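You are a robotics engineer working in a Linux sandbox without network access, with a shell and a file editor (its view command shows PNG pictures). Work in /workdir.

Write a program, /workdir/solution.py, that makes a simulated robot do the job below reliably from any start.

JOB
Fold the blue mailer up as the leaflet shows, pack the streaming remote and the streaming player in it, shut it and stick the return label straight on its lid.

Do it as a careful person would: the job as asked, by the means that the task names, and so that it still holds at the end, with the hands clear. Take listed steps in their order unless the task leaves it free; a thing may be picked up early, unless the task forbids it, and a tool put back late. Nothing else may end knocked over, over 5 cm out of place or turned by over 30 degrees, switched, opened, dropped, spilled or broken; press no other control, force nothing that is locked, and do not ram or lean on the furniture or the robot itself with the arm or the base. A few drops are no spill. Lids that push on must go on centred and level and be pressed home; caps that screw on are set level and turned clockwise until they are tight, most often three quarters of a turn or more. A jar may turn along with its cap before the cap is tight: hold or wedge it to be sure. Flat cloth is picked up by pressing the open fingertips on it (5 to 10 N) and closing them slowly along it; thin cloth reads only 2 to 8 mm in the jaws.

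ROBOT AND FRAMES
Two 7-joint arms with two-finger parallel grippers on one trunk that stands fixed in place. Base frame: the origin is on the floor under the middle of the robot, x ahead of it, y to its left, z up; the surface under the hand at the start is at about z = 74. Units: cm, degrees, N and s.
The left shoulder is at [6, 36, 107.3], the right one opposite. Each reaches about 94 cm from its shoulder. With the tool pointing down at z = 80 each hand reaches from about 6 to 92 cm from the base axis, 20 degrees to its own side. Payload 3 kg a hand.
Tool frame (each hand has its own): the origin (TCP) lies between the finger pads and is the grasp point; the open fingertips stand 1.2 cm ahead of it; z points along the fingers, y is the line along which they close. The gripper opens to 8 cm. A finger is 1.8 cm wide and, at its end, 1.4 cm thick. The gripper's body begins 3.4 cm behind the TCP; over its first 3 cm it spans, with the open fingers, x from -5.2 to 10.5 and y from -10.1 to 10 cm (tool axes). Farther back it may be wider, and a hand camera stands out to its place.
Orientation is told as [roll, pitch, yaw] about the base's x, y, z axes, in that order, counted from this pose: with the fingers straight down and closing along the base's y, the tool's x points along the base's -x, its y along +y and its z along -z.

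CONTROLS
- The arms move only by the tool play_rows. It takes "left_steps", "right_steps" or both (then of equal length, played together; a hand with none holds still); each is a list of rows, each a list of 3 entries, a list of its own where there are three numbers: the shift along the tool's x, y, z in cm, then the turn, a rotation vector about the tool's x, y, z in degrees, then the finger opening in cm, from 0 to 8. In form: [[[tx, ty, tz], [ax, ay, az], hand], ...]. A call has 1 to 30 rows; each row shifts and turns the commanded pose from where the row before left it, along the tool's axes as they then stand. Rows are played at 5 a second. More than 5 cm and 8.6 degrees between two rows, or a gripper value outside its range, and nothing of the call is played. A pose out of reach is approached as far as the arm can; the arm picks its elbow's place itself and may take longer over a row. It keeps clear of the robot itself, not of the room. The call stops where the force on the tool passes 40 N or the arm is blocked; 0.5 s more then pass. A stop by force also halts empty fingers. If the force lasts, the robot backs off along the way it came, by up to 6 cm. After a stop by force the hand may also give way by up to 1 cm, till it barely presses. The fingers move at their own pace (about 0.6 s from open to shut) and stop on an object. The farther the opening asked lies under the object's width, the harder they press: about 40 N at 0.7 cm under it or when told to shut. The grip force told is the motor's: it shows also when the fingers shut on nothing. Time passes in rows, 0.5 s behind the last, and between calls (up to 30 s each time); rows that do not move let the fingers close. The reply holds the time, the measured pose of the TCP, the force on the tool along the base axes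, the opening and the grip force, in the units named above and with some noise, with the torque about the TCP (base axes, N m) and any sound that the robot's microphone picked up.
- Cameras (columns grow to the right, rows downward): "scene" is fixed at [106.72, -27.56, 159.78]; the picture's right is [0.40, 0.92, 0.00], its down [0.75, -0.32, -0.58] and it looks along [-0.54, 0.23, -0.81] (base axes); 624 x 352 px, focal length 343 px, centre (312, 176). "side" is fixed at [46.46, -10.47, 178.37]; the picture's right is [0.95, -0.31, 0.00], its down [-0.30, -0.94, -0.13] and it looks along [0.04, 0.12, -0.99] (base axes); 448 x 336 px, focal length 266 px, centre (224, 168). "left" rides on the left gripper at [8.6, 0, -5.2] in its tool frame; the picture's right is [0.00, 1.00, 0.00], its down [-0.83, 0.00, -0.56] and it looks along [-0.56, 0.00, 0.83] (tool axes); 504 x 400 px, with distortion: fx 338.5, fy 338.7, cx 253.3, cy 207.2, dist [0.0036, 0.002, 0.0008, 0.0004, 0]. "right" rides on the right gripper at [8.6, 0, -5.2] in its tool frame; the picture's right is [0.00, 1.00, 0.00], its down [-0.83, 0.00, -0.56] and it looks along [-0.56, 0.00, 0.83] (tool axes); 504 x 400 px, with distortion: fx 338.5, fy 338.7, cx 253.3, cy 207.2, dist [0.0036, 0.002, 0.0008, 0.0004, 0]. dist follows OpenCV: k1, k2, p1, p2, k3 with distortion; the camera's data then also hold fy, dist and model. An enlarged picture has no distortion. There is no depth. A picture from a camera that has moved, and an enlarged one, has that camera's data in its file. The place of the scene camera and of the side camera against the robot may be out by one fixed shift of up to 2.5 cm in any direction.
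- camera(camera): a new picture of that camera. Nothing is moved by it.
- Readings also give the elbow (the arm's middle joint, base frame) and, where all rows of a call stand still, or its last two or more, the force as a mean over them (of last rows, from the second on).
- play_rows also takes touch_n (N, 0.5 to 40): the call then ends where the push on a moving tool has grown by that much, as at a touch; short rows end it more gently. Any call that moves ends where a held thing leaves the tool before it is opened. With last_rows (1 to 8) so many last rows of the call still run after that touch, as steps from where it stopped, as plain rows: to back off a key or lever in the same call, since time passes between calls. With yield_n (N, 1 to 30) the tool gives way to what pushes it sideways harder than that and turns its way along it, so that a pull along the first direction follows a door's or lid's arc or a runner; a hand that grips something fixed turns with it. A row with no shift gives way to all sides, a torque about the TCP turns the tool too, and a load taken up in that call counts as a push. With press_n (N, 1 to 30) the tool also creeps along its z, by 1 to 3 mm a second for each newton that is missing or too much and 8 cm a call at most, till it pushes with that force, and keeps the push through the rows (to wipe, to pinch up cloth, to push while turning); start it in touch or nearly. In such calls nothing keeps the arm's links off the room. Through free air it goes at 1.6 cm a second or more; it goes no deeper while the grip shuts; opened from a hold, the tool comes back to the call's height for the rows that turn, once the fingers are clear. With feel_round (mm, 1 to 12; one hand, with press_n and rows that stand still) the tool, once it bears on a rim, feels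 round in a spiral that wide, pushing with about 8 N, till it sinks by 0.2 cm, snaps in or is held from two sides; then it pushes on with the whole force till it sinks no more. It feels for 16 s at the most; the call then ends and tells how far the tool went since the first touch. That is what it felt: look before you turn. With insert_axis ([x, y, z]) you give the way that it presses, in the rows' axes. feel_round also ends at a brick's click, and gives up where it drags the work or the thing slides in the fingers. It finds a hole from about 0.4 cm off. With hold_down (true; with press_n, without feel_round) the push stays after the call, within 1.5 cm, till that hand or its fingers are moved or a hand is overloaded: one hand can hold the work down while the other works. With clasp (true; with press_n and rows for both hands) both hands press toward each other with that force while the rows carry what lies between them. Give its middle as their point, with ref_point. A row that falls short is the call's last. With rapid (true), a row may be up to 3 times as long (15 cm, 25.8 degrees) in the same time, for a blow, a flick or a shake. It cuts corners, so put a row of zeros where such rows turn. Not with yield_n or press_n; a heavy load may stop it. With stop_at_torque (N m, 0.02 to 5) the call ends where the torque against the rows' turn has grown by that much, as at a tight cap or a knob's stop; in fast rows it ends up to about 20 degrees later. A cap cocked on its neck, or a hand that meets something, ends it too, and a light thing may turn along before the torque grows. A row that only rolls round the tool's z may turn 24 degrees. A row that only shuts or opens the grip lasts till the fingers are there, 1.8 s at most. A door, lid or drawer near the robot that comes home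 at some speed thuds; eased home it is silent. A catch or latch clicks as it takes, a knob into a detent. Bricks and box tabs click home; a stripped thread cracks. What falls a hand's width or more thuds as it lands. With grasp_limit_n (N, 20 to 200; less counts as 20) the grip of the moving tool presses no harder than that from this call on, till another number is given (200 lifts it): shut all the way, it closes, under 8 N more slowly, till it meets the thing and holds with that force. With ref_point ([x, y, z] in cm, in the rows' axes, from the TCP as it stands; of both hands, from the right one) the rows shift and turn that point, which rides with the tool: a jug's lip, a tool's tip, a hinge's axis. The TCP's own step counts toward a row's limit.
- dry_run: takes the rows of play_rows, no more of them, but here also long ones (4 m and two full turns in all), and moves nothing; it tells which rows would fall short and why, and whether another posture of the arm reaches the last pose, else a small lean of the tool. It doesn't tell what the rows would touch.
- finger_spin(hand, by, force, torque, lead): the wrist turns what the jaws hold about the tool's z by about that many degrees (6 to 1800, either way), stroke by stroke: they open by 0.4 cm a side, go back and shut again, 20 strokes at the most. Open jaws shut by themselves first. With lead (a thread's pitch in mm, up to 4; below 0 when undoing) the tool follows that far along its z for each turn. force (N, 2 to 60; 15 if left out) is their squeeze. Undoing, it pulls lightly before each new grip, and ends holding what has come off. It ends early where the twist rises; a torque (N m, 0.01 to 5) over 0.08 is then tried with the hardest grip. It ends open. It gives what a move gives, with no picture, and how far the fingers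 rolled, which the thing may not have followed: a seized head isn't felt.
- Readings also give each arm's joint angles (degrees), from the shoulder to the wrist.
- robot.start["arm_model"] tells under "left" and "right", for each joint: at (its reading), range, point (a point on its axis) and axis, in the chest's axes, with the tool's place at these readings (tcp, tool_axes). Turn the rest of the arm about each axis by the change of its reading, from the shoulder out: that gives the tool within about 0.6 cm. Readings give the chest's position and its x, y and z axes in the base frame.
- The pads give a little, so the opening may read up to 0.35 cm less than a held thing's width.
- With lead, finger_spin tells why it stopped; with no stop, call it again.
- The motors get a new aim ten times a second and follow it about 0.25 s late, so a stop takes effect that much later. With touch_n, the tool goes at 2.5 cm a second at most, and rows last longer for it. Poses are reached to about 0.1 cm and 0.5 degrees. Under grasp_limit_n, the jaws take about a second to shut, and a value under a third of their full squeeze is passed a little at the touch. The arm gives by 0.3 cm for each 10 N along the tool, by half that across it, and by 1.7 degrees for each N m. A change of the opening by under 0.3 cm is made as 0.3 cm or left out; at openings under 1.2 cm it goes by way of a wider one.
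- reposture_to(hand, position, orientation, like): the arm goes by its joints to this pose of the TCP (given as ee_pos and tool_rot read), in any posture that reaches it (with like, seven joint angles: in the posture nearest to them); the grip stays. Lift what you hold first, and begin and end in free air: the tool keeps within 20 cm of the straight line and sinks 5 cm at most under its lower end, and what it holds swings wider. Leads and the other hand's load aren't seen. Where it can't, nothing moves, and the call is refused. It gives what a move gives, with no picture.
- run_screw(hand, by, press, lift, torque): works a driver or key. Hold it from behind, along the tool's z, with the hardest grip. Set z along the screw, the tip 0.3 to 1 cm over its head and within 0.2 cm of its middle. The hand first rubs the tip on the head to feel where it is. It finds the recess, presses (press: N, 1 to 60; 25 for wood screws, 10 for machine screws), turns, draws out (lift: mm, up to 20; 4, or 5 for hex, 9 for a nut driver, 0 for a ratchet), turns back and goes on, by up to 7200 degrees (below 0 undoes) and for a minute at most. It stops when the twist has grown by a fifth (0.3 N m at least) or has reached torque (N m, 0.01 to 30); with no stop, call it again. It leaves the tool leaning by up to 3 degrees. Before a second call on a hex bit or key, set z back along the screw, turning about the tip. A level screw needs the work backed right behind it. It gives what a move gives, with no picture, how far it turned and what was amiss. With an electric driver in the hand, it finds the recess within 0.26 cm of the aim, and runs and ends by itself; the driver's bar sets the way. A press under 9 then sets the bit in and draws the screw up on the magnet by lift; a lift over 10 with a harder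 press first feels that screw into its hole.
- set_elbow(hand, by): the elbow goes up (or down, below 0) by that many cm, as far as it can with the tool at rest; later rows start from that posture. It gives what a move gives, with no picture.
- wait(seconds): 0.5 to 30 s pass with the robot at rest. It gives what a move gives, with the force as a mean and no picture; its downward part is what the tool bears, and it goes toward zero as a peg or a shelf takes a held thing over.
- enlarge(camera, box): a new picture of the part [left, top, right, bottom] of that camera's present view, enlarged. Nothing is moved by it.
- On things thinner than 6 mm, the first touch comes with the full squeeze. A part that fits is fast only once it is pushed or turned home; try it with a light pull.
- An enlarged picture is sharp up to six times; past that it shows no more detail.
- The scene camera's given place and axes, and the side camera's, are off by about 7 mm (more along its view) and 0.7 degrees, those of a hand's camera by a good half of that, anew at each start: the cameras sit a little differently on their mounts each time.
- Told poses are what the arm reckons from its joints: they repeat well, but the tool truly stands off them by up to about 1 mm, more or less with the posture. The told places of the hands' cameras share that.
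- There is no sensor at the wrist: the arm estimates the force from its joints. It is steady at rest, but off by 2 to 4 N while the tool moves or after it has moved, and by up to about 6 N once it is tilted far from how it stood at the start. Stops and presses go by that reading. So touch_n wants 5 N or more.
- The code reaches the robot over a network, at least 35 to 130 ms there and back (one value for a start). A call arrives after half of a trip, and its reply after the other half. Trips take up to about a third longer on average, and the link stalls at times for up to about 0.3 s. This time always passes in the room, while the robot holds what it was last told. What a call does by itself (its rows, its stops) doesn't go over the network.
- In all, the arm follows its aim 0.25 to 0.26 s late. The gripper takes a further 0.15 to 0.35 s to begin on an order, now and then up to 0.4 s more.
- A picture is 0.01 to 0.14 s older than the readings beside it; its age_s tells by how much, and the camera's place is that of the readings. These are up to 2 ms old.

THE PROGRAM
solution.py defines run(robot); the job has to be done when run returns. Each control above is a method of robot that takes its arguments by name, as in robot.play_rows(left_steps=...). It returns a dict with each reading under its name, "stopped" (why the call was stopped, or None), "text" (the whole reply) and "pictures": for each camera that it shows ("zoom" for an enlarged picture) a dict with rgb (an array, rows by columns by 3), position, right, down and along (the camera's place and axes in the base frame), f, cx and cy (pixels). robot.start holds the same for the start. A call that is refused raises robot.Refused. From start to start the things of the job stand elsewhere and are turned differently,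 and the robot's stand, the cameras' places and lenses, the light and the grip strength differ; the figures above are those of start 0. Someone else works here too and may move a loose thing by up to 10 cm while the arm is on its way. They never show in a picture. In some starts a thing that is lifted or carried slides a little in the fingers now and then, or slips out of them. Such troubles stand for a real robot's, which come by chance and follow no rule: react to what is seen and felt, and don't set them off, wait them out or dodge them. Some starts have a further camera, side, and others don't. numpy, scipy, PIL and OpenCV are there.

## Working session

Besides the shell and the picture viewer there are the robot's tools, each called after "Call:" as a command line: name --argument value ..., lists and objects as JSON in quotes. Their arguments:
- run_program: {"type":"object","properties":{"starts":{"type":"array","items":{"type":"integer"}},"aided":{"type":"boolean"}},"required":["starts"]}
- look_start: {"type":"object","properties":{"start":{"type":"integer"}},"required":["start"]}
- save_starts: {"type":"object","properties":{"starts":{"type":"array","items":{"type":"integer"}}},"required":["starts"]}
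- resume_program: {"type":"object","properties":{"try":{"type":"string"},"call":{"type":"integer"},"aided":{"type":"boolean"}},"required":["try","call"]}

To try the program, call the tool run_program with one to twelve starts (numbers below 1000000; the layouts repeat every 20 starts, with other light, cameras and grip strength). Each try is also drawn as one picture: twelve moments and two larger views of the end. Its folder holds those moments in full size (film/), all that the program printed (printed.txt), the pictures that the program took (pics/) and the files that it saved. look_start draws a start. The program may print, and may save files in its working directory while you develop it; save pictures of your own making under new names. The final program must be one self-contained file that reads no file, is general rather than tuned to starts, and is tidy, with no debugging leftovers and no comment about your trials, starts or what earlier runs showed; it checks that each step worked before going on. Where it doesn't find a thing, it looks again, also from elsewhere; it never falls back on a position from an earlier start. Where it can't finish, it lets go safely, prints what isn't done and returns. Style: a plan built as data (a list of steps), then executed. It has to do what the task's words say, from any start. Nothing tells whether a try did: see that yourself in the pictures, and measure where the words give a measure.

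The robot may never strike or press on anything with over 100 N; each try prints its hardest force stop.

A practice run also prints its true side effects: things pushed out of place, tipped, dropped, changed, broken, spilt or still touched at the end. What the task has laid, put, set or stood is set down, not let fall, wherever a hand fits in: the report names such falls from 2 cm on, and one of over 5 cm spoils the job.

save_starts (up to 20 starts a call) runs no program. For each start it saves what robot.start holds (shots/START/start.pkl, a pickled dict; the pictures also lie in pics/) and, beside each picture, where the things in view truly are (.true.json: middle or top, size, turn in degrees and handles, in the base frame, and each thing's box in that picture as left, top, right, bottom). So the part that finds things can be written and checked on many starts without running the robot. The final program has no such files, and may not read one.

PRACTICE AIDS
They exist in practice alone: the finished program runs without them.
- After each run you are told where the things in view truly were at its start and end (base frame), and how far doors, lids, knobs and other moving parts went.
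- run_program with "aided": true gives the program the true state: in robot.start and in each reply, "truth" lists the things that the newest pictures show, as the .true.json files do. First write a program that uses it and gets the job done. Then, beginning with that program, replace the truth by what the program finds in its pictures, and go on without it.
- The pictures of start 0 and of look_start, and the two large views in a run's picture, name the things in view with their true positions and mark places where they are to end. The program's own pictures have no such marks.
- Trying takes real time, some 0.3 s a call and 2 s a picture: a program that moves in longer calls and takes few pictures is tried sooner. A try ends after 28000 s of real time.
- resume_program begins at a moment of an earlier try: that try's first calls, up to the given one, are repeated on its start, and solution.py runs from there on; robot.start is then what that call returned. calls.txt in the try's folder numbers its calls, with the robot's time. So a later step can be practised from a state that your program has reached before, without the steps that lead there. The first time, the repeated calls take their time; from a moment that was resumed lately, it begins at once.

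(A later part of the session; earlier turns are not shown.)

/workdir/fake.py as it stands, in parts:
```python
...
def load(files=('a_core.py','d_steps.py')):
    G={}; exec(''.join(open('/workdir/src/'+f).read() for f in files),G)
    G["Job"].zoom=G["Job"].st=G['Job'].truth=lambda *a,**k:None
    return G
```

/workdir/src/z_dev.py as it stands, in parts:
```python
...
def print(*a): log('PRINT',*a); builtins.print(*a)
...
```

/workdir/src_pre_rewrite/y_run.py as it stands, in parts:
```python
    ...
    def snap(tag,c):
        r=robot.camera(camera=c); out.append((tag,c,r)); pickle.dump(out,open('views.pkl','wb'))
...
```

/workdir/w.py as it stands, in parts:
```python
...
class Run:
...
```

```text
truly, parts that move: blue mailer right lid wing turns from 90 (shut) to 0 (open) degrees: 0 at the start, -6.1 to 172 on the way, 92.4 at the end; blue mailer right back ear turns from 90 (shut) to 0 (open) degrees: 0 at the start, -1.2 to 165.7 on the way, 89.5 at the end; blue mailer lid turns from 90 (shut) to 0 (open) degrees: -0 at the start, -99 to 91.4 on the way, 91.4 at the end; blue mailer tuck flap turns from 90 (shut) to 0 (open) degrees: -0 at the start, -1.2 to 122.1 on the way, 88.2 at the end; blue mailer back wall turns from 90 (shut) to 0 (open) degrees: -0 at the start, -0.4 to 136.8 on the way, 91 at the end; blue mailer left inner wall turns from 90 (shut) to 0 (open) degrees: 0 at the start, 0 to 107.1 on the way, 90 at the end; blue mailer right outer wall turns from 90 (shut) to 0 (open) degrees: -0 at the start, -0 to 93.1 on the way, 89.6 at the end; blue mailer right wall top turns from 90 (shut) to 0 (open) degrees: 0 at the start, 0 to 95 on the way, 84.2 at the end
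pack the remote: the remote is not in the fingers
lay the label on the lid: it found no way there; nothing moved
lay the label on the lid: the label is not to be seen
lay the label on the lid: the label is not to be seen
lay the label on the lid: dev: skipped
Not done: lay the label on the lid; press the label on; have the label straight and wholly on the lid

start 47: the program ran to its end; ended at 1333 s after 587 calls; force stops 2, the hardest at 40 N; side effects: none; picture: runs/099_start47/film.png
truly, at the start (base frame, cm): blue mailer middle [53.7, -3.8, 74.1], turned -103.0 degrees; streaming remote middle [53.0, 31.2, 74.8], turned 104.0 degrees; blue mailer inside top [54.1, -3.9, 74.3], turned -103.0 degrees; streaming player middle [68.0, 20.5, 74.8], turned -133.0 degrees; return label middle [64.4, -38.8, 81.5], turned -74.0 degrees; blue mailer left inner wall middle [58.1, 14.5, 74.1], turned to 0.0 degrees (shut 90.0, open 0.0); blue mailer right inner wall middle [49.4, -22.1, 74.1], turned to 0.0 degrees (shut 90.0, open 0.0); blue mailer left wall top middle [57.3, 11.4, 74.1], turned to 0.0 degrees (shut 90.0, open 0.0); blue mailer right wall top middle [50.1, -18.9, 74.1], turned to 0.0 degrees (shut 90.0, open 0.0); blue mailer right outer wall middle [50.9, -15.7, 74.1], turned to -0.0 degrees (shut 90.0, open 0.0); blue mailer right back ear middle [59.1, -16.7, 74.1], turned to 0.0 degrees (shut 90.0, open 0.0); blue mailer left outer wall middle [56.6, 8.2, 74.1], turned to -0.0 degrees (shut 90.0, open 0.0); label feeder middle [68.3, -37.6, 77.7], turned -74.0 degrees; blue mailer left front ear middle [48.4, 9.2, 74.1], turned to -0.0 degrees (shut 90.0, open 0.0); blue mailer right front ear middle [43.1, -12.9,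 74.1], turned to -0.0 degrees (shut 90.0, open 0.0); blue mailer right lid wing middle [67.5, -17.7, 74.1], turned to 0.0 degrees (shut 90.0, open 0.0)
truly, at the end (base frame, cm): blue mailer middle [55.3, 1.7, 74.1], turned -89.0 degrees; streaming remote middle [55.3, 2.4, 75.1], turned -180.0 degrees; blue mailer inside top [55.7, 1.7, 74.3], turned -89.0 degrees; streaming player middle [55.4, 2.2, 76.7], turned -180.0 degrees; return label middle [55.4, -0.6, 80.0], turned -91.0 degrees; label feeder middle [68.3, -37.6, 77.7], turned -74.0 degrees; blue mailer left wall top middle [55.2, 10.7, 80.1], turned to 89.1 degrees (shut 90.0, open 0.0); blue mailer left outer wall middle [55.2, 11.0, 77.1], turned to 89.5 degrees (shut 90.0, open 0.0); blue mailer right wall top middle [55.4, -7.3, 80.1], turned to 83.2 degrees (shut 90.0, open 0.0); blue mailer left front ear middle [52.1, 10.7, 77.0], turned to 89.5 degrees (shut 90.0, open 0.0); blue mailer left lid wing middle [55.3, 9.8, 77.7], turned to 92.3 degrees (shut 90.0, open 0.0); blue mailer left inner wall middle [55.2, 10.3, 77.2], turned to 90.2 degrees (shut 90.0, open 0.0); blue mailer left back ear middle [58.2, 10.7, 76.9], turned to 89.5 degrees (shut 90.0, open 0.0)
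truly, parts that move: blue mailer left inner wall turns from 90 (shut) to 0 (open) degrees: 0 at the start, 0 to 107.1 on the way, 90.2 at the end; blue mailer right inner wall turns from 90 (shut) to 0 (open) degrees: 0 at the start, 0 to 113.3 on the way, 96.1 at the end; blue mailer left wall top turns from 90 (shut) to 0 (open) degrees: 0 at the start, -0.3 to 99.4 on the way, 89.1 at the end; blue mailer right wall top turns from 90 (shut) to 0 (open) degrees: 0 at the start, 0 to 94.7 on the way, 83.2 at the end; blue mailer right outer wall turns from 90 (shut) to 0 (open) degrees: -0 at the start, -0 to 93.2 on the way, 89.6 at the end; blue mailer right back ear turns from 90 (shut) to 0 (open) degrees: 0 at the start, -1.3 to 166.4 on the way, 89.5 at the end; blue mailer left outer wall turns from 90 (shut) to 0 (open) degrees: -0 at the start, -0.1 to 90.4 on the way, 89.5 at the end; blue mailer left front ear turns from 90 (shut) to 0 (open) degrees: -0 at the start, -39 to 143.3 on the way, 89.5 at the end
The mailer is folded, packed, shut and labelled.

start 48: the program ran to its end; ended at 1276 s after 555 calls; force stops 1, the hardest at 40 N; side effects: none; picture: runs/099_start48/film.png
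truly, at the start (base frame, cm): blue mailer middle [57.3, -11.6, 74.1], turned -51.0 degrees; streaming remote middle [54.0, 29.1, 74.8], turned -96.0 degrees; blue mailer inside top [57.6, -11.4, 74.3], turned -51.0 degrees; streaming player middle [64.3, 16.0, 74.8], turned -5.0 degrees; return label middle [63.3, -43.9, 81.5], turned -93.0 degrees; blue mailer right front ear middle [58.0, -25.6, 74.1], turned to -0.0 degrees (shut 90.0, open 0.0); label feeder middle [67.4, -44.1, 77.7], turned -93.0 degrees; blue mailer right wall top middle [67.0, -23.8, 74.1], turned to 0.0 degrees (shut 90.0, open 0.0); blue mailer right outer wall middle [65.0, -21.2, 74.1], turned to -0.0 degrees (shut 90.0, open 0.0); blue mailer right inner wall middle [69.0, -26.3, 74.1], turned to 0.0 degrees (shut 90.0, open 0.0); blue mailer front wall middle [50.8, -16.8, 74.1], turned to 0.0 degrees (shut 90.0, open 0.0); blue mailer left lid wing middle [63.7, 6.8, 74.1], turned to 0.0 degrees (shut 90.0, open 0.0); blue mailer right back ear middle [70.8, -15.4, 74.1], turned to 0.0 degrees (shut 90.0, open 0.0); blue mailer left back ear middle [56.6, 2.4, 74.1], turned to 0.0 degrees (shut 90.0, open 0.0); blue mailer tuck flap middle [76.3, 3.6, 74.1], turned to -0.0 degrees (shut 90.0, open 0.0); teal t-shirt middle [83.0, 43.3, 78.1], its own corners (two of the hem, then the upper outer ends) [[89.4, 43.3, 74.6], [83.3, 43.0, 74.6], [79.5, 52.7, 74.6], [88.0, 35.2, 74.6]], the middle of its top edge [75.5, 46.2, 75.1], 18% lying open
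truly, at the end (base frame, cm): blue mailer middle [55.3, -0.1, 74.1], turned -86.0 degrees; streaming remote middle [55.0, 0.1, 75.1], turned -176.0 degrees; blue mailer inside top [55.7, -0.1, 74.3], turned -86.0 degrees; streaming player middle [55.1, 0.7, 76.7], turned 4.0 degrees; return label middle [55.4, -2.0, 80.0], turned -85.0 degrees; label feeder middle [67.4, -44.1, 77.7], turned -93.0 degrees; blue mailer left wall top middle [54.7, 8.9, 80.1], turned to 86.7 degrees (shut 90.0, open 0.0); blue mailer right wall top middle [56.0, -9.1, 80.0], turned to 91.6 degrees (shut 90.0, open 0.0); blue mailer right front ear middle [53.0, -9.3, 77.0], turned to 89.5 degrees (shut 90.0, open 0.0); blue mailer left outer wall middle [54.6, 9.2, 77.1], turned to 89.5 degrees (shut 90.0, open 0.0); blue mailer right outer wall middle [56.0, -9.4, 77.1], turned to 89.5 degrees (shut 90.0, open 0.0); blue mailer left front ear middle [51.6, 8.6, 77.0], turned to 89.5 degrees (shut 90.0, open 0.0); blue mailer left lid wing middle [54.8, 8.0, 77.7], turned to 92.0 degrees (shut 90.0, open 0.0); blue mailer right lid wing middle [56.0, -8.2, 77.7], turned to 93.0 degrees (shut 90.0, open 0.0); blue mailer left inner wall middle [54.7, 8.5, 77.2], turned to 92.6 degrees (shut 90.0, open 0.0); blue mailer right inner wall middle [56.0, -8.7, 77.1], turned to 87.7 degrees (shut 90.0, open 0.0)
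truly, parts that move: blue mailer right front ear turns from 90 (shut) to 0 (open) degrees: -0 at the start, -35.2 to 144.9 on the way, 89.5 at the end; blue mailer right wall top turns from 90 (shut) to 0 (open) degrees: 0 at the start, 0 to 95.7 on the way, 91.6 at the end; blue mailer right outer wall turns from 90 (shut) to 0 (open) degrees: -0 at the start, -0 to 93.6 on the way, 89.5 at the end; blue mailer right inner wall turns from 90 (shut) to 0 (open) degrees: 0 at the start, 0 to 114.6 on the way, 87.7 at the end; blue mailer front wall turns from 90 (shut) to 0 (open) degrees: 0 at the start, 0 to 151.8 on the way, 89.4 at the end; blue mailer left lid wing turns from 90 (shut) to 0 (open) degrees: 0 at the start, 0 to 172 on the way, 92 at the end; blue mailer right back ear turns from 90 (shut) to 0 (open) degrees: 0 at the start, -1.1 to 169.2 on the way, 89.5 at the end; blue mailer left back ear turns from 90 (shut) to 0 (open) degrees: 0 at the start, -3.7 to 165.9 on the way, 89.5 at the end
The mailer is folded, packed, shut and labelled.

start 49: the program ran to its end; ended at 1351 s after 587 calls; force stops 1, the hardest at 40 N; side effects: none; picture: runs/099_start49/film.png
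truly, at the start (base frame, cm): blue mailer middle [47.2, -4.2, 74.1], turned -74.0 degrees; streaming remote middle [53.3, 32.3, 74.8], turned -76.0 degrees; blue mailer inside top [47.6, -4.1, 74.3], turned -74.0 degrees; streaming player middle [66.3, 29.7, 74.8], turned 176.0 degrees; return label middle [52.6, -38.8, 81.5], turned -112.0 degrees; label feeder middle [56.3, -40.3, 77.7], turned -112.0 degrees; blue mailer right inner wall middle [52.3, -22.3, 74.1], turned to 0.0 degrees (shut 90.0, open 0.0); blue mailer right wall top middle [51.4, -19.2, 74.1], turned to 0.0 degrees (shut 90.0, open 0.0); blue mailer right outer wall middle [50.5, -16.0, 74.1], turned to -0.0 degrees (shut 90.0, open 0.0); blue mailer right back ear middle [58.2, -12.9, 74.1], turned to 0.0 degrees (shut 90.0, open 0.0); blue mailer right front ear middle [42.4, -17.4, 74.1], turned to -0.0 degrees (shut 90.0, open 0.0); teal t-shirt middle [78.0, 48.3, 78.1], its own corners (two of the hem, then the upper outer ends) [[84.4, 48.3, 74.6], [78.3, 48.0, 74.6], [74.5, 57.7, 74.6], [83.0, 40.2, 74.6]], the middle of its top edge [70.5, 51.2, 75.1], 18% lying open; blue mailer right lid wing middle [66.0, -9.7, 74.1], turned to 0.0 degrees (shut 90.0, open 0.0); blue mailer left lid wing middle [60.3, 10.3, 74.1], turned to 0.0 degrees (shut 90.0, open 0.0); blue mailer back wall middle [55.2, -1.9, 74.1], turned to -0.0 degrees (shut 90.0, open 0.0); blue mailer front wall middle [39.2, -6.5, 74.1], turned to 0.0 degrees (shut 90.0, open 0.0)
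truly, at the end (base frame, cm): blue mailer middle [55.8, -0.6, 74.1], turned -90.0 degrees; streaming remote middle [55.5, -0.8, 75.1], turned 1.0 degrees; blue mailer inside top [56.2, -0.6, 74.3], turned -90.0 degrees; streaming player middle [55.8, -0.6, 76.7], turned 179.0 degrees; return label middle [55.6, -2.9, 80.0], turned -87.0 degrees; label feeder middle [56.3, -40.3, 77.7], turned -112.0 degrees; bottom letter boxes door middle [69.7, -65.6, 107.0], turned to 0.0 degrees (shut 0.0, open 105.0); blue mailer right wall top middle [55.9, -9.7, 80.1], turned to 85.1 degrees (shut 90.0, open 0.0); blue mailer left wall top middle [55.7, 8.4, 80.1], turned to 88.0 degrees (shut 90.0, open 0.0); blue mailer right front ear middle [52.8, -9.7, 77.0], turned to 89.5 degrees (shut 90.0, open 0.0); blue mailer right outer wall middle [55.9, -10.0, 77.1], turned to 89.5 degrees (shut 90.0, open 0.0); blue mailer right lid wing middle [56.0, -8.8, 77.7], turned to 91.9 degrees (shut 90.0, open 0.0); blue mailer right inner wall middle [55.9, -9.3, 77.2], turned to 94.2 degrees (shut 90.0, open 0.0); blue mailer left outer wall middle [55.7, 8.7, 77.1], turned to 89.5 degrees (shut 90.0, open 0.0); blue mailer left front ear middle [52.7, 8.3, 77.0], turned to 89.5 degrees (shut 90.0, open 0.0)
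truly, parts that move: blue mailer right inner wall turns from 90 (shut) to 0 (open) degrees: 0 at the start, 0 to 116.1 on the way, 94.2 at the end; blue mailer right wall top turns from 90 (shut) to 0 (open) degrees: 0 at the start, 0 to 93.7 on the way, 85.1 at the end; blue mailer right outer wall turns from 90 (shut) to 0 (open) degrees: -0 at the start, -0 to 93.8 on the way, 89.5 at the end; blue mailer right back ear turns from 90 (shut) to 0 (open) degrees: 0 at the start, -1.3 to 167.7 on the way, 89.5 at the end; blue mailer right front ear turns from 90 (shut) to 0 (open) degrees: -0 at the start, -36.7 to 147.1 on the way, 89.5 at the end; blue mailer right lid wing turns from 90 (shut) to 0 (open) degrees: 0 at the start, -5.1 to 172 on the way, 91.9 at the end; blue mailer left lid wing turns from 90 (shut) to 0 (open) degrees: 0 at the start, 0 to 172 on the way, 92.2 at the end; blue mailer back wall turns from 90 (shut) to 0 (open) degrees: -0 at the start, -0.5 to 137.2 on the way, 91 at the end
The mailer is folded, packed, shut and labelled.

start 52: the program ran to its end; ended at 1540 s after 690 calls; force stops 4, the hardest at 50 N; side effects: none; picture: runs/099_start52/film.png
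truly, at the start (base frame, cm): blue mailer middle [55.3, -5.3, 74.1], turned -87.0 degrees; streaming remote middle [47.3, 25.4, 74.8], turned -68.0 degrees; blue mailer inside top [55.7, -5.3, 74.3], turned -87.0 degrees; streaming player middle [65.1, 24.0, 74.8], turned -109.0 degrees; return label middle [59.4, -44.0, 81.5], turned -78.0 degrees; blue mailer left inner wall middle [54.3, 13.5, 74.1], turned to 0.0 degrees (shut 90.0, open 0.0); blue mailer left wall top middle [54.5, 10.2, 74.1], turned to 0.0 degrees (shut 90.0, open 0.0); blue mailer left outer wall middle [54.7, 6.9, 74.1], turned to -0.0 degrees (shut 90.0, open 0.0); blue mailer left front ear middle [46.5, 5.6, 74.1], turned to -0.0 degrees (shut 90.0, open 0.0); blue mailer right wall top middle [56.1, -20.9, 74.1], turned to 0.0 degrees (shut 90.0, open 0.0); blue mailer right inner wall middle [56.2, -24.1, 74.1], turned to 0.0 degrees (shut 90.0, open 0.0); blue mailer right outer wall middle [55.9, -17.6, 74.1], turned to -0.0 degrees (shut 90.0, open 0.0); blue mailer right back ear middle [64.1, -16.3, 74.1], turned to 0.0 degrees (shut 90.0, open 0.0); blue mailer right front ear middle [47.7, -17.1, 74.1], turned to -0.0 degrees (shut 90.0, open 0.0); blue mailer left back ear middle [62.9, 6.4, 74.1], turned to 0.0 degrees (shut 90.0, open 0.0); blue mailer right lid wing middle [72.4, -14.8, 74.1], turned to 0.0 degrees (shut 90.0, open 0.0)
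truly, at the end (base frame, cm): blue mailer middle [56.0, -0.4, 74.1], turned -89.0 degrees; streaming remote middle [55.9, 0.1, 75.1], turned 0.0 degrees; blue mailer inside top [56.4, -0.4, 74.3], turned -89.0 degrees; streaming player middle [56.1, -0.1, 76.7], turned -180.0 degrees; return label middle [56.1, -2.3, 80.0], turned -90.0 degrees; label feeder middle [63.4, -43.2, 77.7], turned -78.0 degrees; bottom letter boxes door middle [69.7, -70.6, 107.0], turned to 0.0 degrees (shut 0.0, open 105.0); blue mailer right wall top middle [56.1, -9.4, 80.1], turned to 83.9 degrees (shut 90.0, open 0.0); blue mailer left wall top middle [56.0, 8.6, 80.0], turned to 93.5 degrees (shut 90.0, open 0.0); blue mailer right outer wall middle [56.1, -9.7, 77.1], turned to 89.6 degrees (shut 90.0, open 0.0); teal t-shirt middle [78.0, 43.3, 78.1], its own corners (two of the hem, then the upper outer ends) [[84.4, 43.3, 74.6], [78.3, 43.1, 74.6], [74.5, 52.7, 74.6], [83.0, 35.2, 74.6]], the middle of its top edge [70.4, 46.2, 75.1], 18% lying open; blue mailer right lid wing middle [56.2, -8.6, 77.7], turned to 89.2 degrees (shut 90.0, open 0.0); blue mailer right inner wall middle [56.1, -9.0, 77.2], turned to 95.3 degrees (shut 90.0, open 0.0); blue mailer left outer wall middle [56.0, 9.0, 77.1], turned to 89.5 degrees (shut 90.0, open 0.0); blue mailer left front ear middle [52.9, 8.6, 77.0], turned to 89.5 degrees (shut 90.0, open 0.0)
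truly, parts that move: blue mailer left inner wall turns from 90 (shut) to 0 (open) degrees: 0 at the start, 0 to 106.9 on the way, 85.7 at the end; blue mailer left wall top turns from 90 (shut) to 0 (open) degrees: 0 at the start, -0.2 to 99 on the way, 93.5 at the end; blue mailer left outer wall turns from 90 (shut) to 0 (open) degrees: -0 at the start, -0 to 90.5 on the way, 89.5 at the end; blue mailer left front ear turns from 90 (shut) to 0 (open) degrees: -0 at the start, -36.1 to 148.1 on the way, 89.5 at the end; blue mailer right wall top turns from 90 (shut) to 0 (open) degrees: 0 at the start, 0 to 88.9 on the way, 83.9 at the end; blue mailer right inner wall turns from 90 (shut) to 0 (open) degrees: 0 at the start, 0 to 113.5 on the way, 95.3 at the end; blue mailer right outer wall turns from 90 (shut) to 0 (open) degrees: -0 at the start, -0 to 93.8 on the way, 89.6 at the end; blue mailer right back ear turns from 90 (shut) to 0 (open) degrees: 0 at the start, 0 to 166.4 on the way, 89.5 at the end
fold the left ears in: the crease back stands at 49 degrees
fold the left ears in: the crease back stands at 49 degrees
fold the left ears in: the crease back stands at 49 degrees
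fold the left ears in: the crease back stands at 49 degrees
The mailer is folded, packed, shut and labelled.

start 55: the program ran to its end; ended at 1459 s after 622 calls; force stops 2, the hardest at 40 N; side effects: none; picture: runs/099_start55/film.png
truly, at the start (base frame, cm): blue mailer middle [55.8, -1.7, 74.1], turned -49.0 degrees; streaming remote middle [53.1, 38.0, 74.8], turned -94.0 degrees; blue mailer inside top [56.1, -1.4, 74.3], turned -49.0 degrees; streaming player middle [66.1, 33.1, 74.8], turned -21.0 degrees; return label middle [57.3, -29.0, 81.5], turned -105.0 degrees; label feeder middle [61.2, -30.1, 77.7], turned -105.0 degrees; blue mailer right inner wall middle [68.0, -15.9, 74.1], turned to 0.0 degrees (shut 90.0, open 0.0); blue mailer right wall top middle [65.9, -13.5, 74.1], turned to 0.0 degrees (shut 90.0, open 0.0); blue mailer right outer wall middle [63.8, -11.0, 74.1], turned to -0.0 degrees (shut 90.0, open 0.0); blue mailer right front ear middle [57.0, -15.6, 74.1], turned to -0.0 degrees (shut 90.0, open 0.0); blue mailer right back ear middle [69.4, -4.9, 74.1], turned to 0.0 degrees (shut 90.0, open 0.0); blue mailer left lid wing middle [61.6, 17.0, 74.1], turned to 0.0 degrees (shut 90.0, open 0.0); mailer leaflet middle [93.3, -8.2, 87.3], turned -100.0 degrees; blue mailer front wall middle [49.5, -7.1, 74.1], turned to 0.0 degrees (shut 90.0, open 0.0); network plug middle [71.6, -43.8, 74.6], turned 90.0 degrees; blue mailer left back ear middle [54.6, 12.3, 74.1], turned to 0.0 degrees (shut 90.0, open 0.0)
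truly, at the end (base frame, cm): blue mailer middle [55.4, 9.8, 74.1], turned -91.0 degrees; blue mailer inside top [55.8, 9.8, 74.3], turned -91.0 degrees; return label middle [55.2, 7.7, 80.0], turned -91.0 degrees; bottom letter boxes door middle [69.7, -60.6, 107.0], turned to 0.0 degrees (shut 0.0, open 105.0); label feeder middle [61.2, -30.1, 77.7], turned -105.0 degrees; blue mailer left wall top middle [55.5, 18.9, 80.1], turned to 84.2 degrees (shut 90.0, open 0.0); blue mailer left front ear middle [52.4, 18.9, 77.0], turned to 89.5 degrees (shut 90.0, open 0.0); blue mailer left outer wall middle [55.5, 19.2, 77.1], turned to 89.6 degrees (shut 90.0, open 0.0); blue mailer left lid wing middle [55.6, 18.0, 77.7], turned to 92.0 degrees (shut 90.0, open 0.0); blue mailer left inner wall middle [55.5, 18.5, 77.2], turned to 95.0 degrees (shut 90.0, open 0.0); blue mailer left back ear middle [58.5, 18.8, 76.9], turned to 89.5 degrees (shut 90.0, open 0.0); blue mailer lid middle [55.4, 9.8, 79.8], turned to 91.5 degrees (shut 90.0, open 0.0); blue mailer front wall middle [49.9, 9.9, 77.1], turned to 89.4 degrees (shut 90.0, open 0.0); network plug middle [71.6, -43.8, 74.6], turned 90.0 degrees; blue mailer tuck flap middle [50.2, 9.9, 77.0], turned to 88.1 degrees (shut 90.0, open 0.0); network plug middle [71.6, -48.2, 74.6], turned 90.0 degrees
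truly, parts that move: blue mailer right inner wall turns from 90 (shut) to 0 (open) degrees: 0 at the start, 0 to 116.9 on the way, 95.3 at the end; blue mailer right wall top turns from 90 (shut) to 0 (open) degrees: 0 at the start, 0 to 95.1 on the way, 84 at the end; blue mailer right outer wall turns from 90 (shut) to 0 (open) degrees: -0 at the start, -0 to 93.4 on the way, 89.6 at the end; blue mailer right front ear turns from 90 (shut) to 0 (open) degrees: -0 at the start, -33.5 to 144.3 on the way, 89.5 at the end; blue mailer right back ear turns from 90 (shut) to 0 (open) degrees: 0 at the start, -1.1 to 169.7 on the way, 89.5 at the end; blue mailer left lid wing turns from 90 (shut) to 0 (open) degrees: 0 at the start, 0 to 172 on the way, 92 at the end; blue mailer front wall turns from 90 (shut) to 0 (open) degrees: 0 at the start, 0 to 151.4 on the way, 89.4 at the end; blue mailer left back ear turns from 90 (shut) to 0 (open) degrees: 0 at the start, -4.4 to 163.7 on the way, 89.5 at the end
draw the player aside: the player is not out of the way
The mailer is folded, packed, shut and labelled.

start 56: the program ran to its end; ended at 1377 s after 602 calls; force stops 2, the hardest at 40 N; side effects: none; picture: runs/099_start56/film.png
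truly, at the start (base frame, cm): blue mailer middle [46.4, -9.3, 74.1], turned -82.0 degrees; streaming remote middle [42.2, 25.8, 74.8], turned 11.0 degrees; blue mailer inside top [46.8, -9.3, 74.3], turned -82.0 degrees; streaming player middle [54.9, 20.8, 74.8], turned 103.0 degrees; return label middle [44.9, -43.5, 81.5], turned -88.0 degrees; blue mailer right inner wall middle [48.9, -28.0, 74.1], turned to 0.0 degrees (shut 90.0, open 0.0); blue mailer right wall top middle [48.5, -24.8, 74.1], turned to 0.0 degrees (shut 90.0, open 0.0); blue mailer right back ear middle [56.0, -19.5, 74.1], turned to 0.0 degrees (shut 90.0, open 0.0); blue mailer right outer wall middle [48.0, -21.5, 74.1], turned to -0.0 degrees (shut 90.0, open 0.0); label feeder middle [49.0, -43.4, 77.7], turned -88.0 degrees; blue mailer right lid wing middle [64.2, -17.3, 74.1], turned to 0.0 degrees (shut 90.0, open 0.0); blue mailer right front ear middle [39.8, -21.7, 74.1], turned to -0.0 degrees (shut 90.0, open 0.0); blue mailer back wall middle [54.7, -8.2, 74.1], turned to -0.0 degrees (shut 90.0, open 0.0); blue mailer lid middle [62.8, -7.1, 74.1], turned to -0.0 degrees (shut 90.0, open 0.0); blue mailer front wall middle [38.1, -10.4, 74.1], turned to 0.0 degrees (shut 90.0, open 0.0); blue mailer left inner wall middle [43.8, 9.3, 74.1], turned to 0.0 degrees (shut 90.0, open 0.0)
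truly, at the end (base frame, cm): blue mailer middle [55.6, -0.2, 74.1], turned -90.0 degrees; streaming remote middle [55.2, 0.3, 75.1], turned 0.0 degrees; blue mailer inside top [56.0, -0.2, 74.3], turned -90.0 degrees; streaming player middle [55.6, 0.7, 76.7], turned 179.0 degrees; return label middle [55.4, -2.1, 80.0], turned -89.0 degrees; label feeder middle [49.0, -43.4, 77.7], turned -88.0 degrees; bottom letter boxes door middle [64.7, -70.6, 107.0], turned to 0.0 degrees (shut 0.0, open 105.0); teal t-shirt middle [73.0, 43.3, 78.1], its own corners (two of the hem, then the upper outer ends) [[79.4, 43.3, 74.6], [73.3, 43.1, 74.6], [69.5, 52.7, 74.6], [78.0, 35.2, 74.6]], the middle of its top edge [65.4, 46.2, 75.1], 18% lying open; blue mailer right wall top middle [55.6, -9.2, 80.1], turned to 88.9 degrees (shut 90.0, open 0.0); blue mailer left wall top middle [55.6, 8.9, 80.1], turned to 85.0 degrees (shut 90.0, open 0.0); blue mailer right outer wall middle [55.6, -9.5, 77.1], turned to 89.5 degrees (shut 90.0, open 0.0); blue mailer right front ear middle [52.6, -9.2, 77.0], turned to 89.5 degrees (shut 90.0, open 0.0); network plug middle [66.6, -53.8, 74.6], turned 90.0 degrees; blue mailer left outer wall middle [55.6, 9.2, 77.1], turned to 89.5 degrees (shut 90.0, open 0.0); blue mailer left front ear middle [52.6, 8.8, 77.0], turned to 89.5 degrees (shut 90.0, open 0.0); blue mailer right lid wing middle [55.7, -8.3, 77.7], turned to 92.0 degrees (shut 90.0, open 0.0)
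truly, parts that move: blue mailer right inner wall turns from 90 (shut) to 0 (open) degrees: 0 at the start, 0 to 113.4 on the way, 90.4 at the end; blue mailer right wall top turns from 90 (shut) to 0 (open) degrees: 0 at the start, 0 to 96.2 on the way, 88.9 at the end; blue mailer right back ear turns from 90 (shut) to 0 (open) degrees: 0 at the start, -1.3 to 167.2 on the way, 89.5 at the end; blue mailer right outer wall turns from 90 (shut) to 0 (open) degrees: -0 at the start, -0 to 93 on the way, 89.5 at the end; blue mailer right lid wing turns from 90 (shut) to 0 (open) degrees: 0 at the start, -4.8 to 172 on the way, 92 at the end; blue mailer right front ear turns from 90 (shut) to 0 (open) degrees: -0 at the start, -33.9 to 143.9 on the way, 89.5 at the end; blue mailer back wall turns from 90 (shut) to 0 (open) degrees: -0 at the start, -0.3 to 136.8 on the way, 91 at the end; blue mailer lid turns from 90 (shut) to 0 (open) degrees: -0 at the start, -98.6 to 91.5 on the way, 91.5 at the end
pack the player: the player is not in the fingers
The mailer is folded, packed, shut and labelled.

start 57: the program ran to its end; ended at 1452 s after 624 calls; force stops 3, the hardest at 53 N; side effects: none; picture: runs/099_start57/film.png
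truly, at the start (base frame, cm): blue mailer middle [43.7, -13.6, 74.2], turned -36.0 degrees; streaming remote middle [38.3, 25.6, 74.8], turned -79.0 degrees; blue mailer inside top [43.9, -13.2, 74.3], turned -36.0 degrees; streaming player middle [52.9, 30.4, 74.8], turned 9.0 degrees; return label middle [42.5, -34.2, 81.5], turned -107.0 degrees; label feeder middle [46.4, -35.4, 77.7], turned -107.0 degrees; blue mailer right front ear middle [48.1, -26.9, 74.2], turned to -0.0 degrees (shut 90.0, open 0.0); blue mailer right outer wall middle [53.7, -20.7, 74.2], turned to -0.0 degrees (shut 90.0, open 0.0); blue mailer right wall top middle [56.4, -22.6, 74.2], turned to 0.0 degrees (shut 90.0, open 0.0); blue mailer right inner wall middle [59.0, -24.5, 74.2], turned to 0.0 degrees (shut 90.0, open 0.0); blue mailer front wall middle [38.8, -20.3, 74.2], turned to 0.0 degrees (shut 90.0, open 0.0); blue mailer right back ear middle [57.7, -13.5, 74.2], turned to -0.0 degrees (shut 90.0, open 0.0); blue mailer back wall middle [48.5, -6.8, 74.2], turned to -0.0 degrees (shut 90.0, open 0.0); blue mailer tuck flap middle [57.8, 6.3, 74.1], turned to 0.0 degrees (shut 90.0, open 0.0); mailer leaflet middle [84.8, -2.5, 87.3], turned -86.0 degrees; blue mailer right lid wing middle [61.8, -6.1, 74.2], turned to -0.0 degrees (shut 90.0, open 0.0)
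truly, at the end (base frame, cm): blue mailer middle [53.4, 4.7, 74.1], turned -89.0 degrees; streaming remote middle [53.3, 4.8, 75.1], turned 1.0 degrees; blue mailer inside top [53.8, 4.7, 74.3], turned -89.0 degrees; streaming player middle [53.3, 5.4, 76.7], turned 2.0 degrees; return label middle [53.1, 2.6, 80.0], turned -89.0 degrees; bottom letter boxes door middle [59.7, -65.6, 107.0], turned to 0.0 degrees (shut 0.0, open 105.0); label feeder middle [46.4, -35.4, 77.7], turned -107.0 degrees; blue mailer left wall top middle [53.3, 13.7, 80.0], turned to 91.8 degrees (shut 90.0, open 0.0); teal t-shirt middle [67.9, 48.3, 78.1], its own corners (two of the hem, then the upper outer ends) [[74.4, 48.3, 74.6], [68.3, 48.1, 74.6], [64.5, 57.7, 74.6], [73.0, 40.2, 74.6]], the middle of its top edge [60.4, 51.2, 75.1], 18% lying open; network plug middle [61.6, -48.8, 74.6], turned 90.0 degrees; blue mailer left outer wall middle [53.3, 14.0, 77.1], turned to 89.5 degrees (shut 90.0, open 0.0); blue mailer left front ear middle [50.2, 13.6, 77.0], turned to 89.5 degrees (shut 90.0, open 0.0); blue mailer left lid wing middle [53.4, 12.7, 77.7], turned to 93.1 degrees (shut 90.0, open 0.0); blue mailer left inner wall middle [53.3, 13.3, 77.1], turned to 87.5 degrees (shut 90.0, open 0.0); blue mailer left back ear middle [56.2, 13.7, 76.9], turned to 89.5 degrees (shut 90.0, open 0.0); network plug middle [61.6, -53.2, 74.6], turned 90.0 degrees
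truly, parts that move: blue mailer right front ear turns from 90 (shut) to 0 (open) degrees: -0 at the start, -36.2 to 146.9 on the way, 89.5 at the end; blue mailer right outer wall turns from 90 (shut) to 0 (open) degrees: -0 at the start, -0 to 93.4 on the way, 89.6 at the end; blue mailer right wall top turns from 90 (shut) to 0 (open) degrees: 0 at the start, 0 to 95 on the way, 84.4 at the end; blue mailer right inner wall turns from 90 (shut) to 0 (open) degrees: 0 at the start, 0 to 113.1 on the way, 94.9 at the end; blue mailer front wall turns from 90 (shut) to 0 (open) degrees: 0 at the start, 0 to 152.3 on the way, 89.4 at the end; blue mailer right back ear turns from 90 (shut) to 0 (open) degrees: -0 at the start, -1.3 to 166 on the way, 89.5 at the end; blue mailer back wall turns from 90 (shut) to 0 (open) degrees: -0 at the start, -0.4 to 137.4 on the way, 91 at the end; blue mailer tuck flap turns from 90 (shut) to 0 (open) degrees: 0 at the start, -1.2 to 120.9 on the way, 88.1 at the end
The mailer is folded, packed, shut and labelled.

start 58: the program ran to its end; ended at 1341 s after 594 calls; force stops 1, the hardest at 43 N; side effects: none; picture: runs/099_start58/film.png
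truly, at the start (base frame, cm): blue mailer middle [54.7, -3.6, 74.1], turned -98.0 degrees; streaming remote middle [57.0, 30.5, 74.8], turned -122.0 degrees; blue mailer inside top [55.1, -3.6, 74.3], turned -98.0 degrees; streaming player middle [71.0, 26.7, 74.8], turned -38.0 degrees; return label middle [62.1, -34.3, 81.5], turned -100.0 degrees; blue mailer left inner wall middle [57.3, 15.0, 74.1], turned to 0.0 degrees (shut 90.0, open 0.0); label feeder middle [66.1, -35.1, 77.7], turned -100.0 degrees; blue mailer left wall top middle [56.9, 11.8, 74.1], turned to 0.0 degrees (shut 90.0, open 0.0); blue mailer left outer wall middle [56.4, 8.6, 74.1], turned to -0.0 degrees (shut 90.0, open 0.0); blue mailer left front ear middle [48.2, 8.8, 74.1], turned to -0.0 degrees (shut 90.0, open 0.0); blue mailer left back ear middle [64.4, 6.5, 74.1], turned to 0.0 degrees (shut 90.0, open 0.0); blue mailer right inner wall middle [52.0, -22.2, 74.1], turned to 0.0 degrees (shut 90.0, open 0.0); blue mailer right back ear middle [61.2, -16.0, 74.1], turned to 0.0 degrees (shut 90.0, open 0.0); blue mailer right wall top middle [52.4, -19.0, 74.1], turned to 0.0 degrees (shut 90.0, open 0.0); blue mailer right lid wing middle [69.6, -16.2, 74.1], turned to 0.0 degrees (shut 90.0, open 0.0); blue mailer left lid wing middle [72.6, 4.3, 74.1], turned to 0.0 degrees (shut 90.0, open 0.0)
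truly, at the end (base frame, cm): blue mailer middle [55.9, 3.9, 74.1], turned -89.0 degrees; streaming remote middle [55.5, 4.0, 75.1], turned -180.0 degrees; blue mailer inside top [56.3, 3.9, 74.3], turned -89.0 degrees; streaming player middle [55.8, 4.4, 76.7], turned 0.0 degrees; return label middle [55.8, 2.3, 80.0], turned -89.0 degrees; label feeder middle [66.0, -35.1, 77.7], turned -100.0 degrees; blue mailer left wall top middle [55.8, 13.0, 80.0], turned to 91.0 degrees (shut 90.0, open 0.0); blue mailer left outer wall middle [55.8, 13.3, 77.1], turned to 89.5 degrees (shut 90.0, open 0.0); blue mailer left front ear middle [52.7, 12.9, 77.0], turned to 89.5 degrees (shut 90.0, open 0.0); blue mailer left lid wing middle [55.9, 12.0, 77.7], turned to 92.5 degrees (shut 90.0, open 0.0); blue mailer left inner wall middle [55.8, 12.6, 77.1], turned to 88.3 degrees (shut 90.0, open 0.0); blue mailer left back ear middle [58.8, 13.0, 76.9], turned to 89.5 degrees (shut 90.0, open 0.0)
truly, parts that move: blue mailer left inner wall turns from 90 (shut) to 0 (open) degrees: 0 at the start, 0 to 106.7 on the way, 88.3 at the end; blue mailer left wall top turns from 90 (shut) to 0 (open) degrees: 0 at the start, -0.2 to 99.5 on the way, 91 at the end; blue mailer left outer wall turns from 90 (shut) to 0 (open) degrees: -0 at the start, -0.2 to 90.4 on the way, 89.5 at the end; blue mailer left front ear turns from 90 (shut) to 0 (open) degrees: -0 at the start, -26.9 to 144 on the way, 89.5 at the end; blue mailer left back ear turns from 90 (shut) to 0 (open) degrees: 0 at the start, -3 to 163.2 on the way, 89.5 at the end; blue mailer right inner wall turns from 90 (shut) to 0 (open) degrees: 0 at the start, 0 to 115.1 on the way, 96.4 at the end; blue mailer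 right back ear turns from 90 (shut) to 0 (open) degrees: 0 at the start, -1.3 to 168.7 on the way, 89.5 at the end; blue mailer right wall top turns from 90 (shut) to 0 (open) degrees: 0 at the start, 0 to 91.2 on the way, 82.9 at the end
The mailer is folded, packed, shut and labelled.
```

```bash
cd /workdir; ./lo 099_start42 21 190 | head -16; python3 - <<'E'
from w import *
R=Run('099_start42'); C=pickle.load(open(R.d+'/calls.pkl','rb')); n0=R.snap[21]['n']; print('state',[round(R.snap[21]['job']['state'][k],1) for k in('x','y','yaw')],R.snap[21]['feeder'])
for n in range(n0,n0+14):
    if n in C: print(n,C[n][0],np.round(C[n][2]['right_joint angles']).astype(int).tolist(),np.round(C[n][2]['right_ee_pos'],1).tolist(),np.round(C[n][2]['right_tool_rot']).tolist())
E
grep -n "" runs/099_start42/calls.txt | sed -n 560,580p | cut -c1-200
```

```text
== 21 lay the label on the lid @529 t1209 real2163
  find@531 the label ([50.64, -45.55, 81.5], -4.3) true [50.6, -45.5, 81.5] -4.0 tilt 0
   [reposture:182 @532] r:[-12.4 -44.5  14.9] F[ 1 -1 -3] g7.99 | (56.80 -0.30 3.0) RT=84 RI=95
   [take_label:1297 @533] r:[-12.4 -44.5  15. ] F[ 0 -1 -3] g4.01 | (56.80 -0.30 3.0) RT=84 RI=95
   [take_label:1298 @534] r:[ -9.6 -44.8   7.2] F[ 1 -2 -3] g4.01 | (56.80 -0.30 3.0) RT=84 RI=95
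   [take_label:1299 @535] r:[-10.6 -44.7   8.7] F[ 2 -1 -2] g1.26 | (56.80 -0.30 3.0) RT=84 RI=95
   [take_label:1300 @536] r:[-10.7 -44.6   8.7] F[-2  0 -2] g0.03 | (56.80 -0.30 3.0) RT=84 RI=95
   [take_label:1302 @537] r:[ -9.2 -44.9  12.4] F[ 1  0 -2] g0.03 | (56.80 -0.30 3.0) RT=84 RI=95
   [take_label:1303 @538] r:[ -9.9 -44.8  16.4] F[ 1  0 -3] g0.03 | (56.80 -0.30 3.0) RT=84 RI=95
PRINT lay the label on the lid: it found no way there; nothing moved
  look@549 m0 (56.86 -0.35 2.9) lid=94 LW=88 | err (0.09 -0.08 0.2) LT-9 RT-4 RI+5 
== 21 lay the label on the lid @549 t1256 real2238
  find@551 the label None true [54.0, -36.8, 107.8] -1.0 tilt 91
  find@553 the label None true [54.0, -36.8, 107.8] 0.0 tilt 90
  find@555 the label None true [54.0, -36.7, 107.8] 0.0 tilt 90
  find@557 the label None true [40.6, -49.6, 114.1] 89.0 tilt 91
state [np.float64(56.8), np.float64(-0.2), np.float64(2.8)] (array([ 50.71, -45.62,  81.5 ]), -4.5048786305398)
530 play_rows [-18, -23, 4, 124, -2, 93, -14] [42.7, -45.6, 117.9] [-0.0, 15.0, -0.0]
532 reposture_to [-17, -5, 6, 155, 160, 16, -75] [45.7, -45.2, 89.7] [45.0, 0.0, -94.0]
533 play_rows [-17, -5, 6, 155, 160, 15, -75] [45.7, -45.2, 89.9] [45.0, 0.0, -94.0]
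534 play_rows [12, 13, -23, 149, 163, 28, -76] [48.5, -45.3, 82.0] [45.0, 0.0, -94.0]
535 play_rows [12, 9, -23, 151, 163, 26, -77] [47.6, -45.3, 83.6] [45.0, -0.0, -94.0]
536 play_rows [12, 9, -23, 151, 163, 25, -77] [47.4, -45.3, 83.6] [45.0, -0.0, -94.0]
537 play_rows [12, 4, -23, 149, 162, 18, -76] [49.0, -45.4, 87.2] [45.0, -0.0, -94.0]
538 play_rows [12, -4, -23, 150, 161, 12, -77] [48.3, -45.4, 91.2] [45.0, -0.0, -94.0]
539 reposture_to [1, -20, -7, 133, 15, 69, -101] [50.0, -36.4, 112.1] [0.0, -16.0, 90.0]
540 play_rows [1, -20, -7, 133, 15, 69, -101] [50.0, -36.4, 112.1] [0.0, -16.0, 90.0]
542 reposture_to [1, -20, -7, 133, 15, 69, -101] [50.0, -36.3, 112.1] [0.0, -16.0, 90.0]
560:560 1275.0 s play_rows
561:561 1275.1 s camera
562:562 1278.1 s play_rows
563:563 1280.5 s play_rows
564:564 1284.8 s reposture_to
565:565 1286.0 s play_rows
566:566 1289.0 s reposture_to
567:567 1290.2 s play_rows
568:568 1293.4 s play_rows
569:569 1293.5 s camera
570:570 1297.0 s reposture_to
571:571 1298.2 s play_rows
572:572 1301.4 s play_rows
573:573 1301.5 s camera
574:574 1304.9 s reposture_to
575:575 1306.1 s play_rows
576:576 1306.2 s camera
577:577 1306.4 s camera
578:578 1311.3 s play_rows
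579:579 1311.4 s camera
580:580 1313.5 s play_rows
```

```bash
cd /workdir && grep "^== [5-9] \|look@\|PRINT\|STOP" runs/099_start52/log.txt | awk '/^== 5 /{on=1} on' | head -34 | cut -c1-170; for d in runs/099_*; do echo ${d#*_} $(grep "STOP" $d/log.txt | grep -v "changed by as much\|held thing" | sed -E 's/ +STOP@([0-9]+) ([a-z_]+):.*(at [0-9]+ N|blocked).*/\2 \3;/' | cut -c1-60) "| B:" $(awk '/^== 5 /{on=1} /^== 10 /{on=0} on&&/look@/' $d/log.txt | grep -o " B=[0-9]*" | tr -d ' B=' | head -8); done
```

```text
== 5 raise the back wall @144 t277 real325
  look@149 m0 (39.33 -4.13 -9.3) F=51 B=6 lid=10 | err (-0.01 0.02 -0.3) 
  look@165 m0 (39.30 -4.17 -9.4) B=64 lid=22 | err (-0.00 -0.07 -0.4) 
== 6 crease the front wall @165 t329 real406
  look@178 m0 (55.19 0.13 -0.5) F=60 B=57 lid=23 | err (0.09 0.03 -0.5) 
  STOP@185 crease_front:956 stopped in row 16 (right hand): the force on the tool changed by as much as was asked; the commanded pose now 
  STOP@186 crease_front:956 stopped in row 7 (right hand): the force on the tool changed by as much as was asked; the commanded pose now l
  look@197 m6 (55.80 0.15 1.0) F=94 B=57 lid=23 LFE=4 RFE=-0 | err (0.10 0.05 -0.0) LFE+19 RFE+15 
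== 7 fold the left ears in @197 t406 real537
  look@224 m0 (55.94 0.01 0.8) F=86 B=49 lid=22 LFE=65 LBE=85 RFE=-16 | err (0.04 0.01 -0.2) LFE-11 
PRINT fold the left ears in: the crease back stands at 49 degrees
  look@234 m2 (55.94 -0.02 0.8) F=86 B=49 lid=23 LFE=72 LBE=84 RFE=-16 | err (0.04 -0.02 -0.2) 
PRINT fold the left ears in: the crease back stands at 49 degrees
  look@244 m2 (55.93 -0.03 0.8) F=86 B=49 lid=23 LFE=74 LBE=84 RFE=-16 | err (0.03 -0.03 -0.2) 
== 7 fold the left ears in @244 t509 real802
  STOP@252 fold_back_ear:984 stopped in row 8 (left hand): the force on the tool passed its limit at 50 N (the readings are from after the 
  look@272 m0 (56.09 -0.36 0.4) F=86 B=49 lid=22 LFE=74 LBE=92 RFE=-16 | err (0.09 0.04 -0.6) LFE-6 
PRINT fold the left ears in: the crease back stands at 49 degrees
  look@282 m1 (56.09 -0.39 0.5) F=86 B=49 lid=22 LFE=74 LBE=91 RFE=-16 | err (0.09 0.01 -0.5) LFE-5 
PRINT fold the left ears in: the crease back stands at 49 degrees
  look@292 m2 (56.10 -0.40 0.4) F=86 B=49 lid=22 LFE=74 LBE=91 RFE=-15 | err (0.10 -0.00 -0.6) LFE-6 
== 7 fold the left ears in @292 t614 real1057
  look@319 m0 (56.19 -0.45 -0.0) B=50 lid=22 LFE=72 LBE=96 RFE=-16 | err (0.09 0.05 -0.0) LFE-11 
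== 8 fold the right ears in @319 t687 real1278
  look@332 m0 (55.05 2.11 -0.4) B=50 lid=22 LBE=97 RFE=-16 | err (0.05 0.11 -0.4) LFE-8 
  STOP@340 fold_back_ear:984 stopped in row 9 (right hand): the force on the tool passed its limit at 40 N (the readings are from after the
  look@360 m0 (55.15 2.37 -0.0) F=86 B=48 lid=22 LBE=96 RFE=73 RBE=88 | err (0.05 0.07 -0.0) LFE-4 
== 9 raise the right side wall @360 t782 real1511
  look@383 m0 (55.17 2.33 -0.5) B=49 lid=22 LBE=97 RO=44 RI=-3 RBE=90 | err (0.07 0.03 -0.5) RI-5 
  look@413 m0 (54.91 2.43 -0.2) F=92 B=85 lid=-0 LBE=91 RO=90 RT=80 RI=100 RFE=90 RBE=90 | err (0.01 0.03 -0.2) LFE-5 LBE-4 
  look@425 m0 (54.98 0.16 -0.2) LBE=92 | err (-0.02 0.06 -0.2) LFE-5 
  look@446 m0 (55.16 0.06 -0.3) LO=48 LI=-3 LFE=81 LBE=94 | err (0.16 0.06 -0.3) LI-4 LFE-4 
  STOP@458 latch:1074 stopped in row 3 (right hand): the force on the tool passed its limit at 40 N (the readings are from after the
  look@474 m0 (55.07 -0.19 -0.5) F=90 B=90 lid=-3 LO=90 LT=80 LI=100 LFE=90 LBE=90 | err (0.17 -0.02 0.1) 
start40 draw_floor at 40 N; draw_floor at 40 N; crease_front at 41 N; | B: 8 69 65 65 64 58 58 57
start41 crease_front at 40 N; press_label at 40 N; | B: 9 70 66 66 65 59 58 57
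start42 latch at 40 N; | B: 9 71 64 64 59 56 57
start47 draw_floor at 40 N; latch at 40 N; | B: 8 70 64 64 57 57 57 57
start48 draw_floor at 40 N; | B: 10 72 67 66 60 60 60
start49 bend_back at 40 N; | B: 9 71 65 65 59 58 56 56
start52 bend_back at 40 N; fold_back_ear at 50 N; fold_back_ear at 40 N; latch at 40 N; | B: 6 64 57 57 49 49 49 49
start55 draw_floor at 40 N; press_label at 40 N; | B: 10 72 66 66 60 58 56 57
start56 draw_floor at 40 N; press_label at 40 N; | B: 7 70 64 64 58 56 57
start57 drag at 53 N; draw_floor at 41 N; press_label at 40 N; | B: 9 71 65 65 58 58 58 59
start58 crease_front at 43 N; | B: 9 77 64 64 63 55 56 57
```

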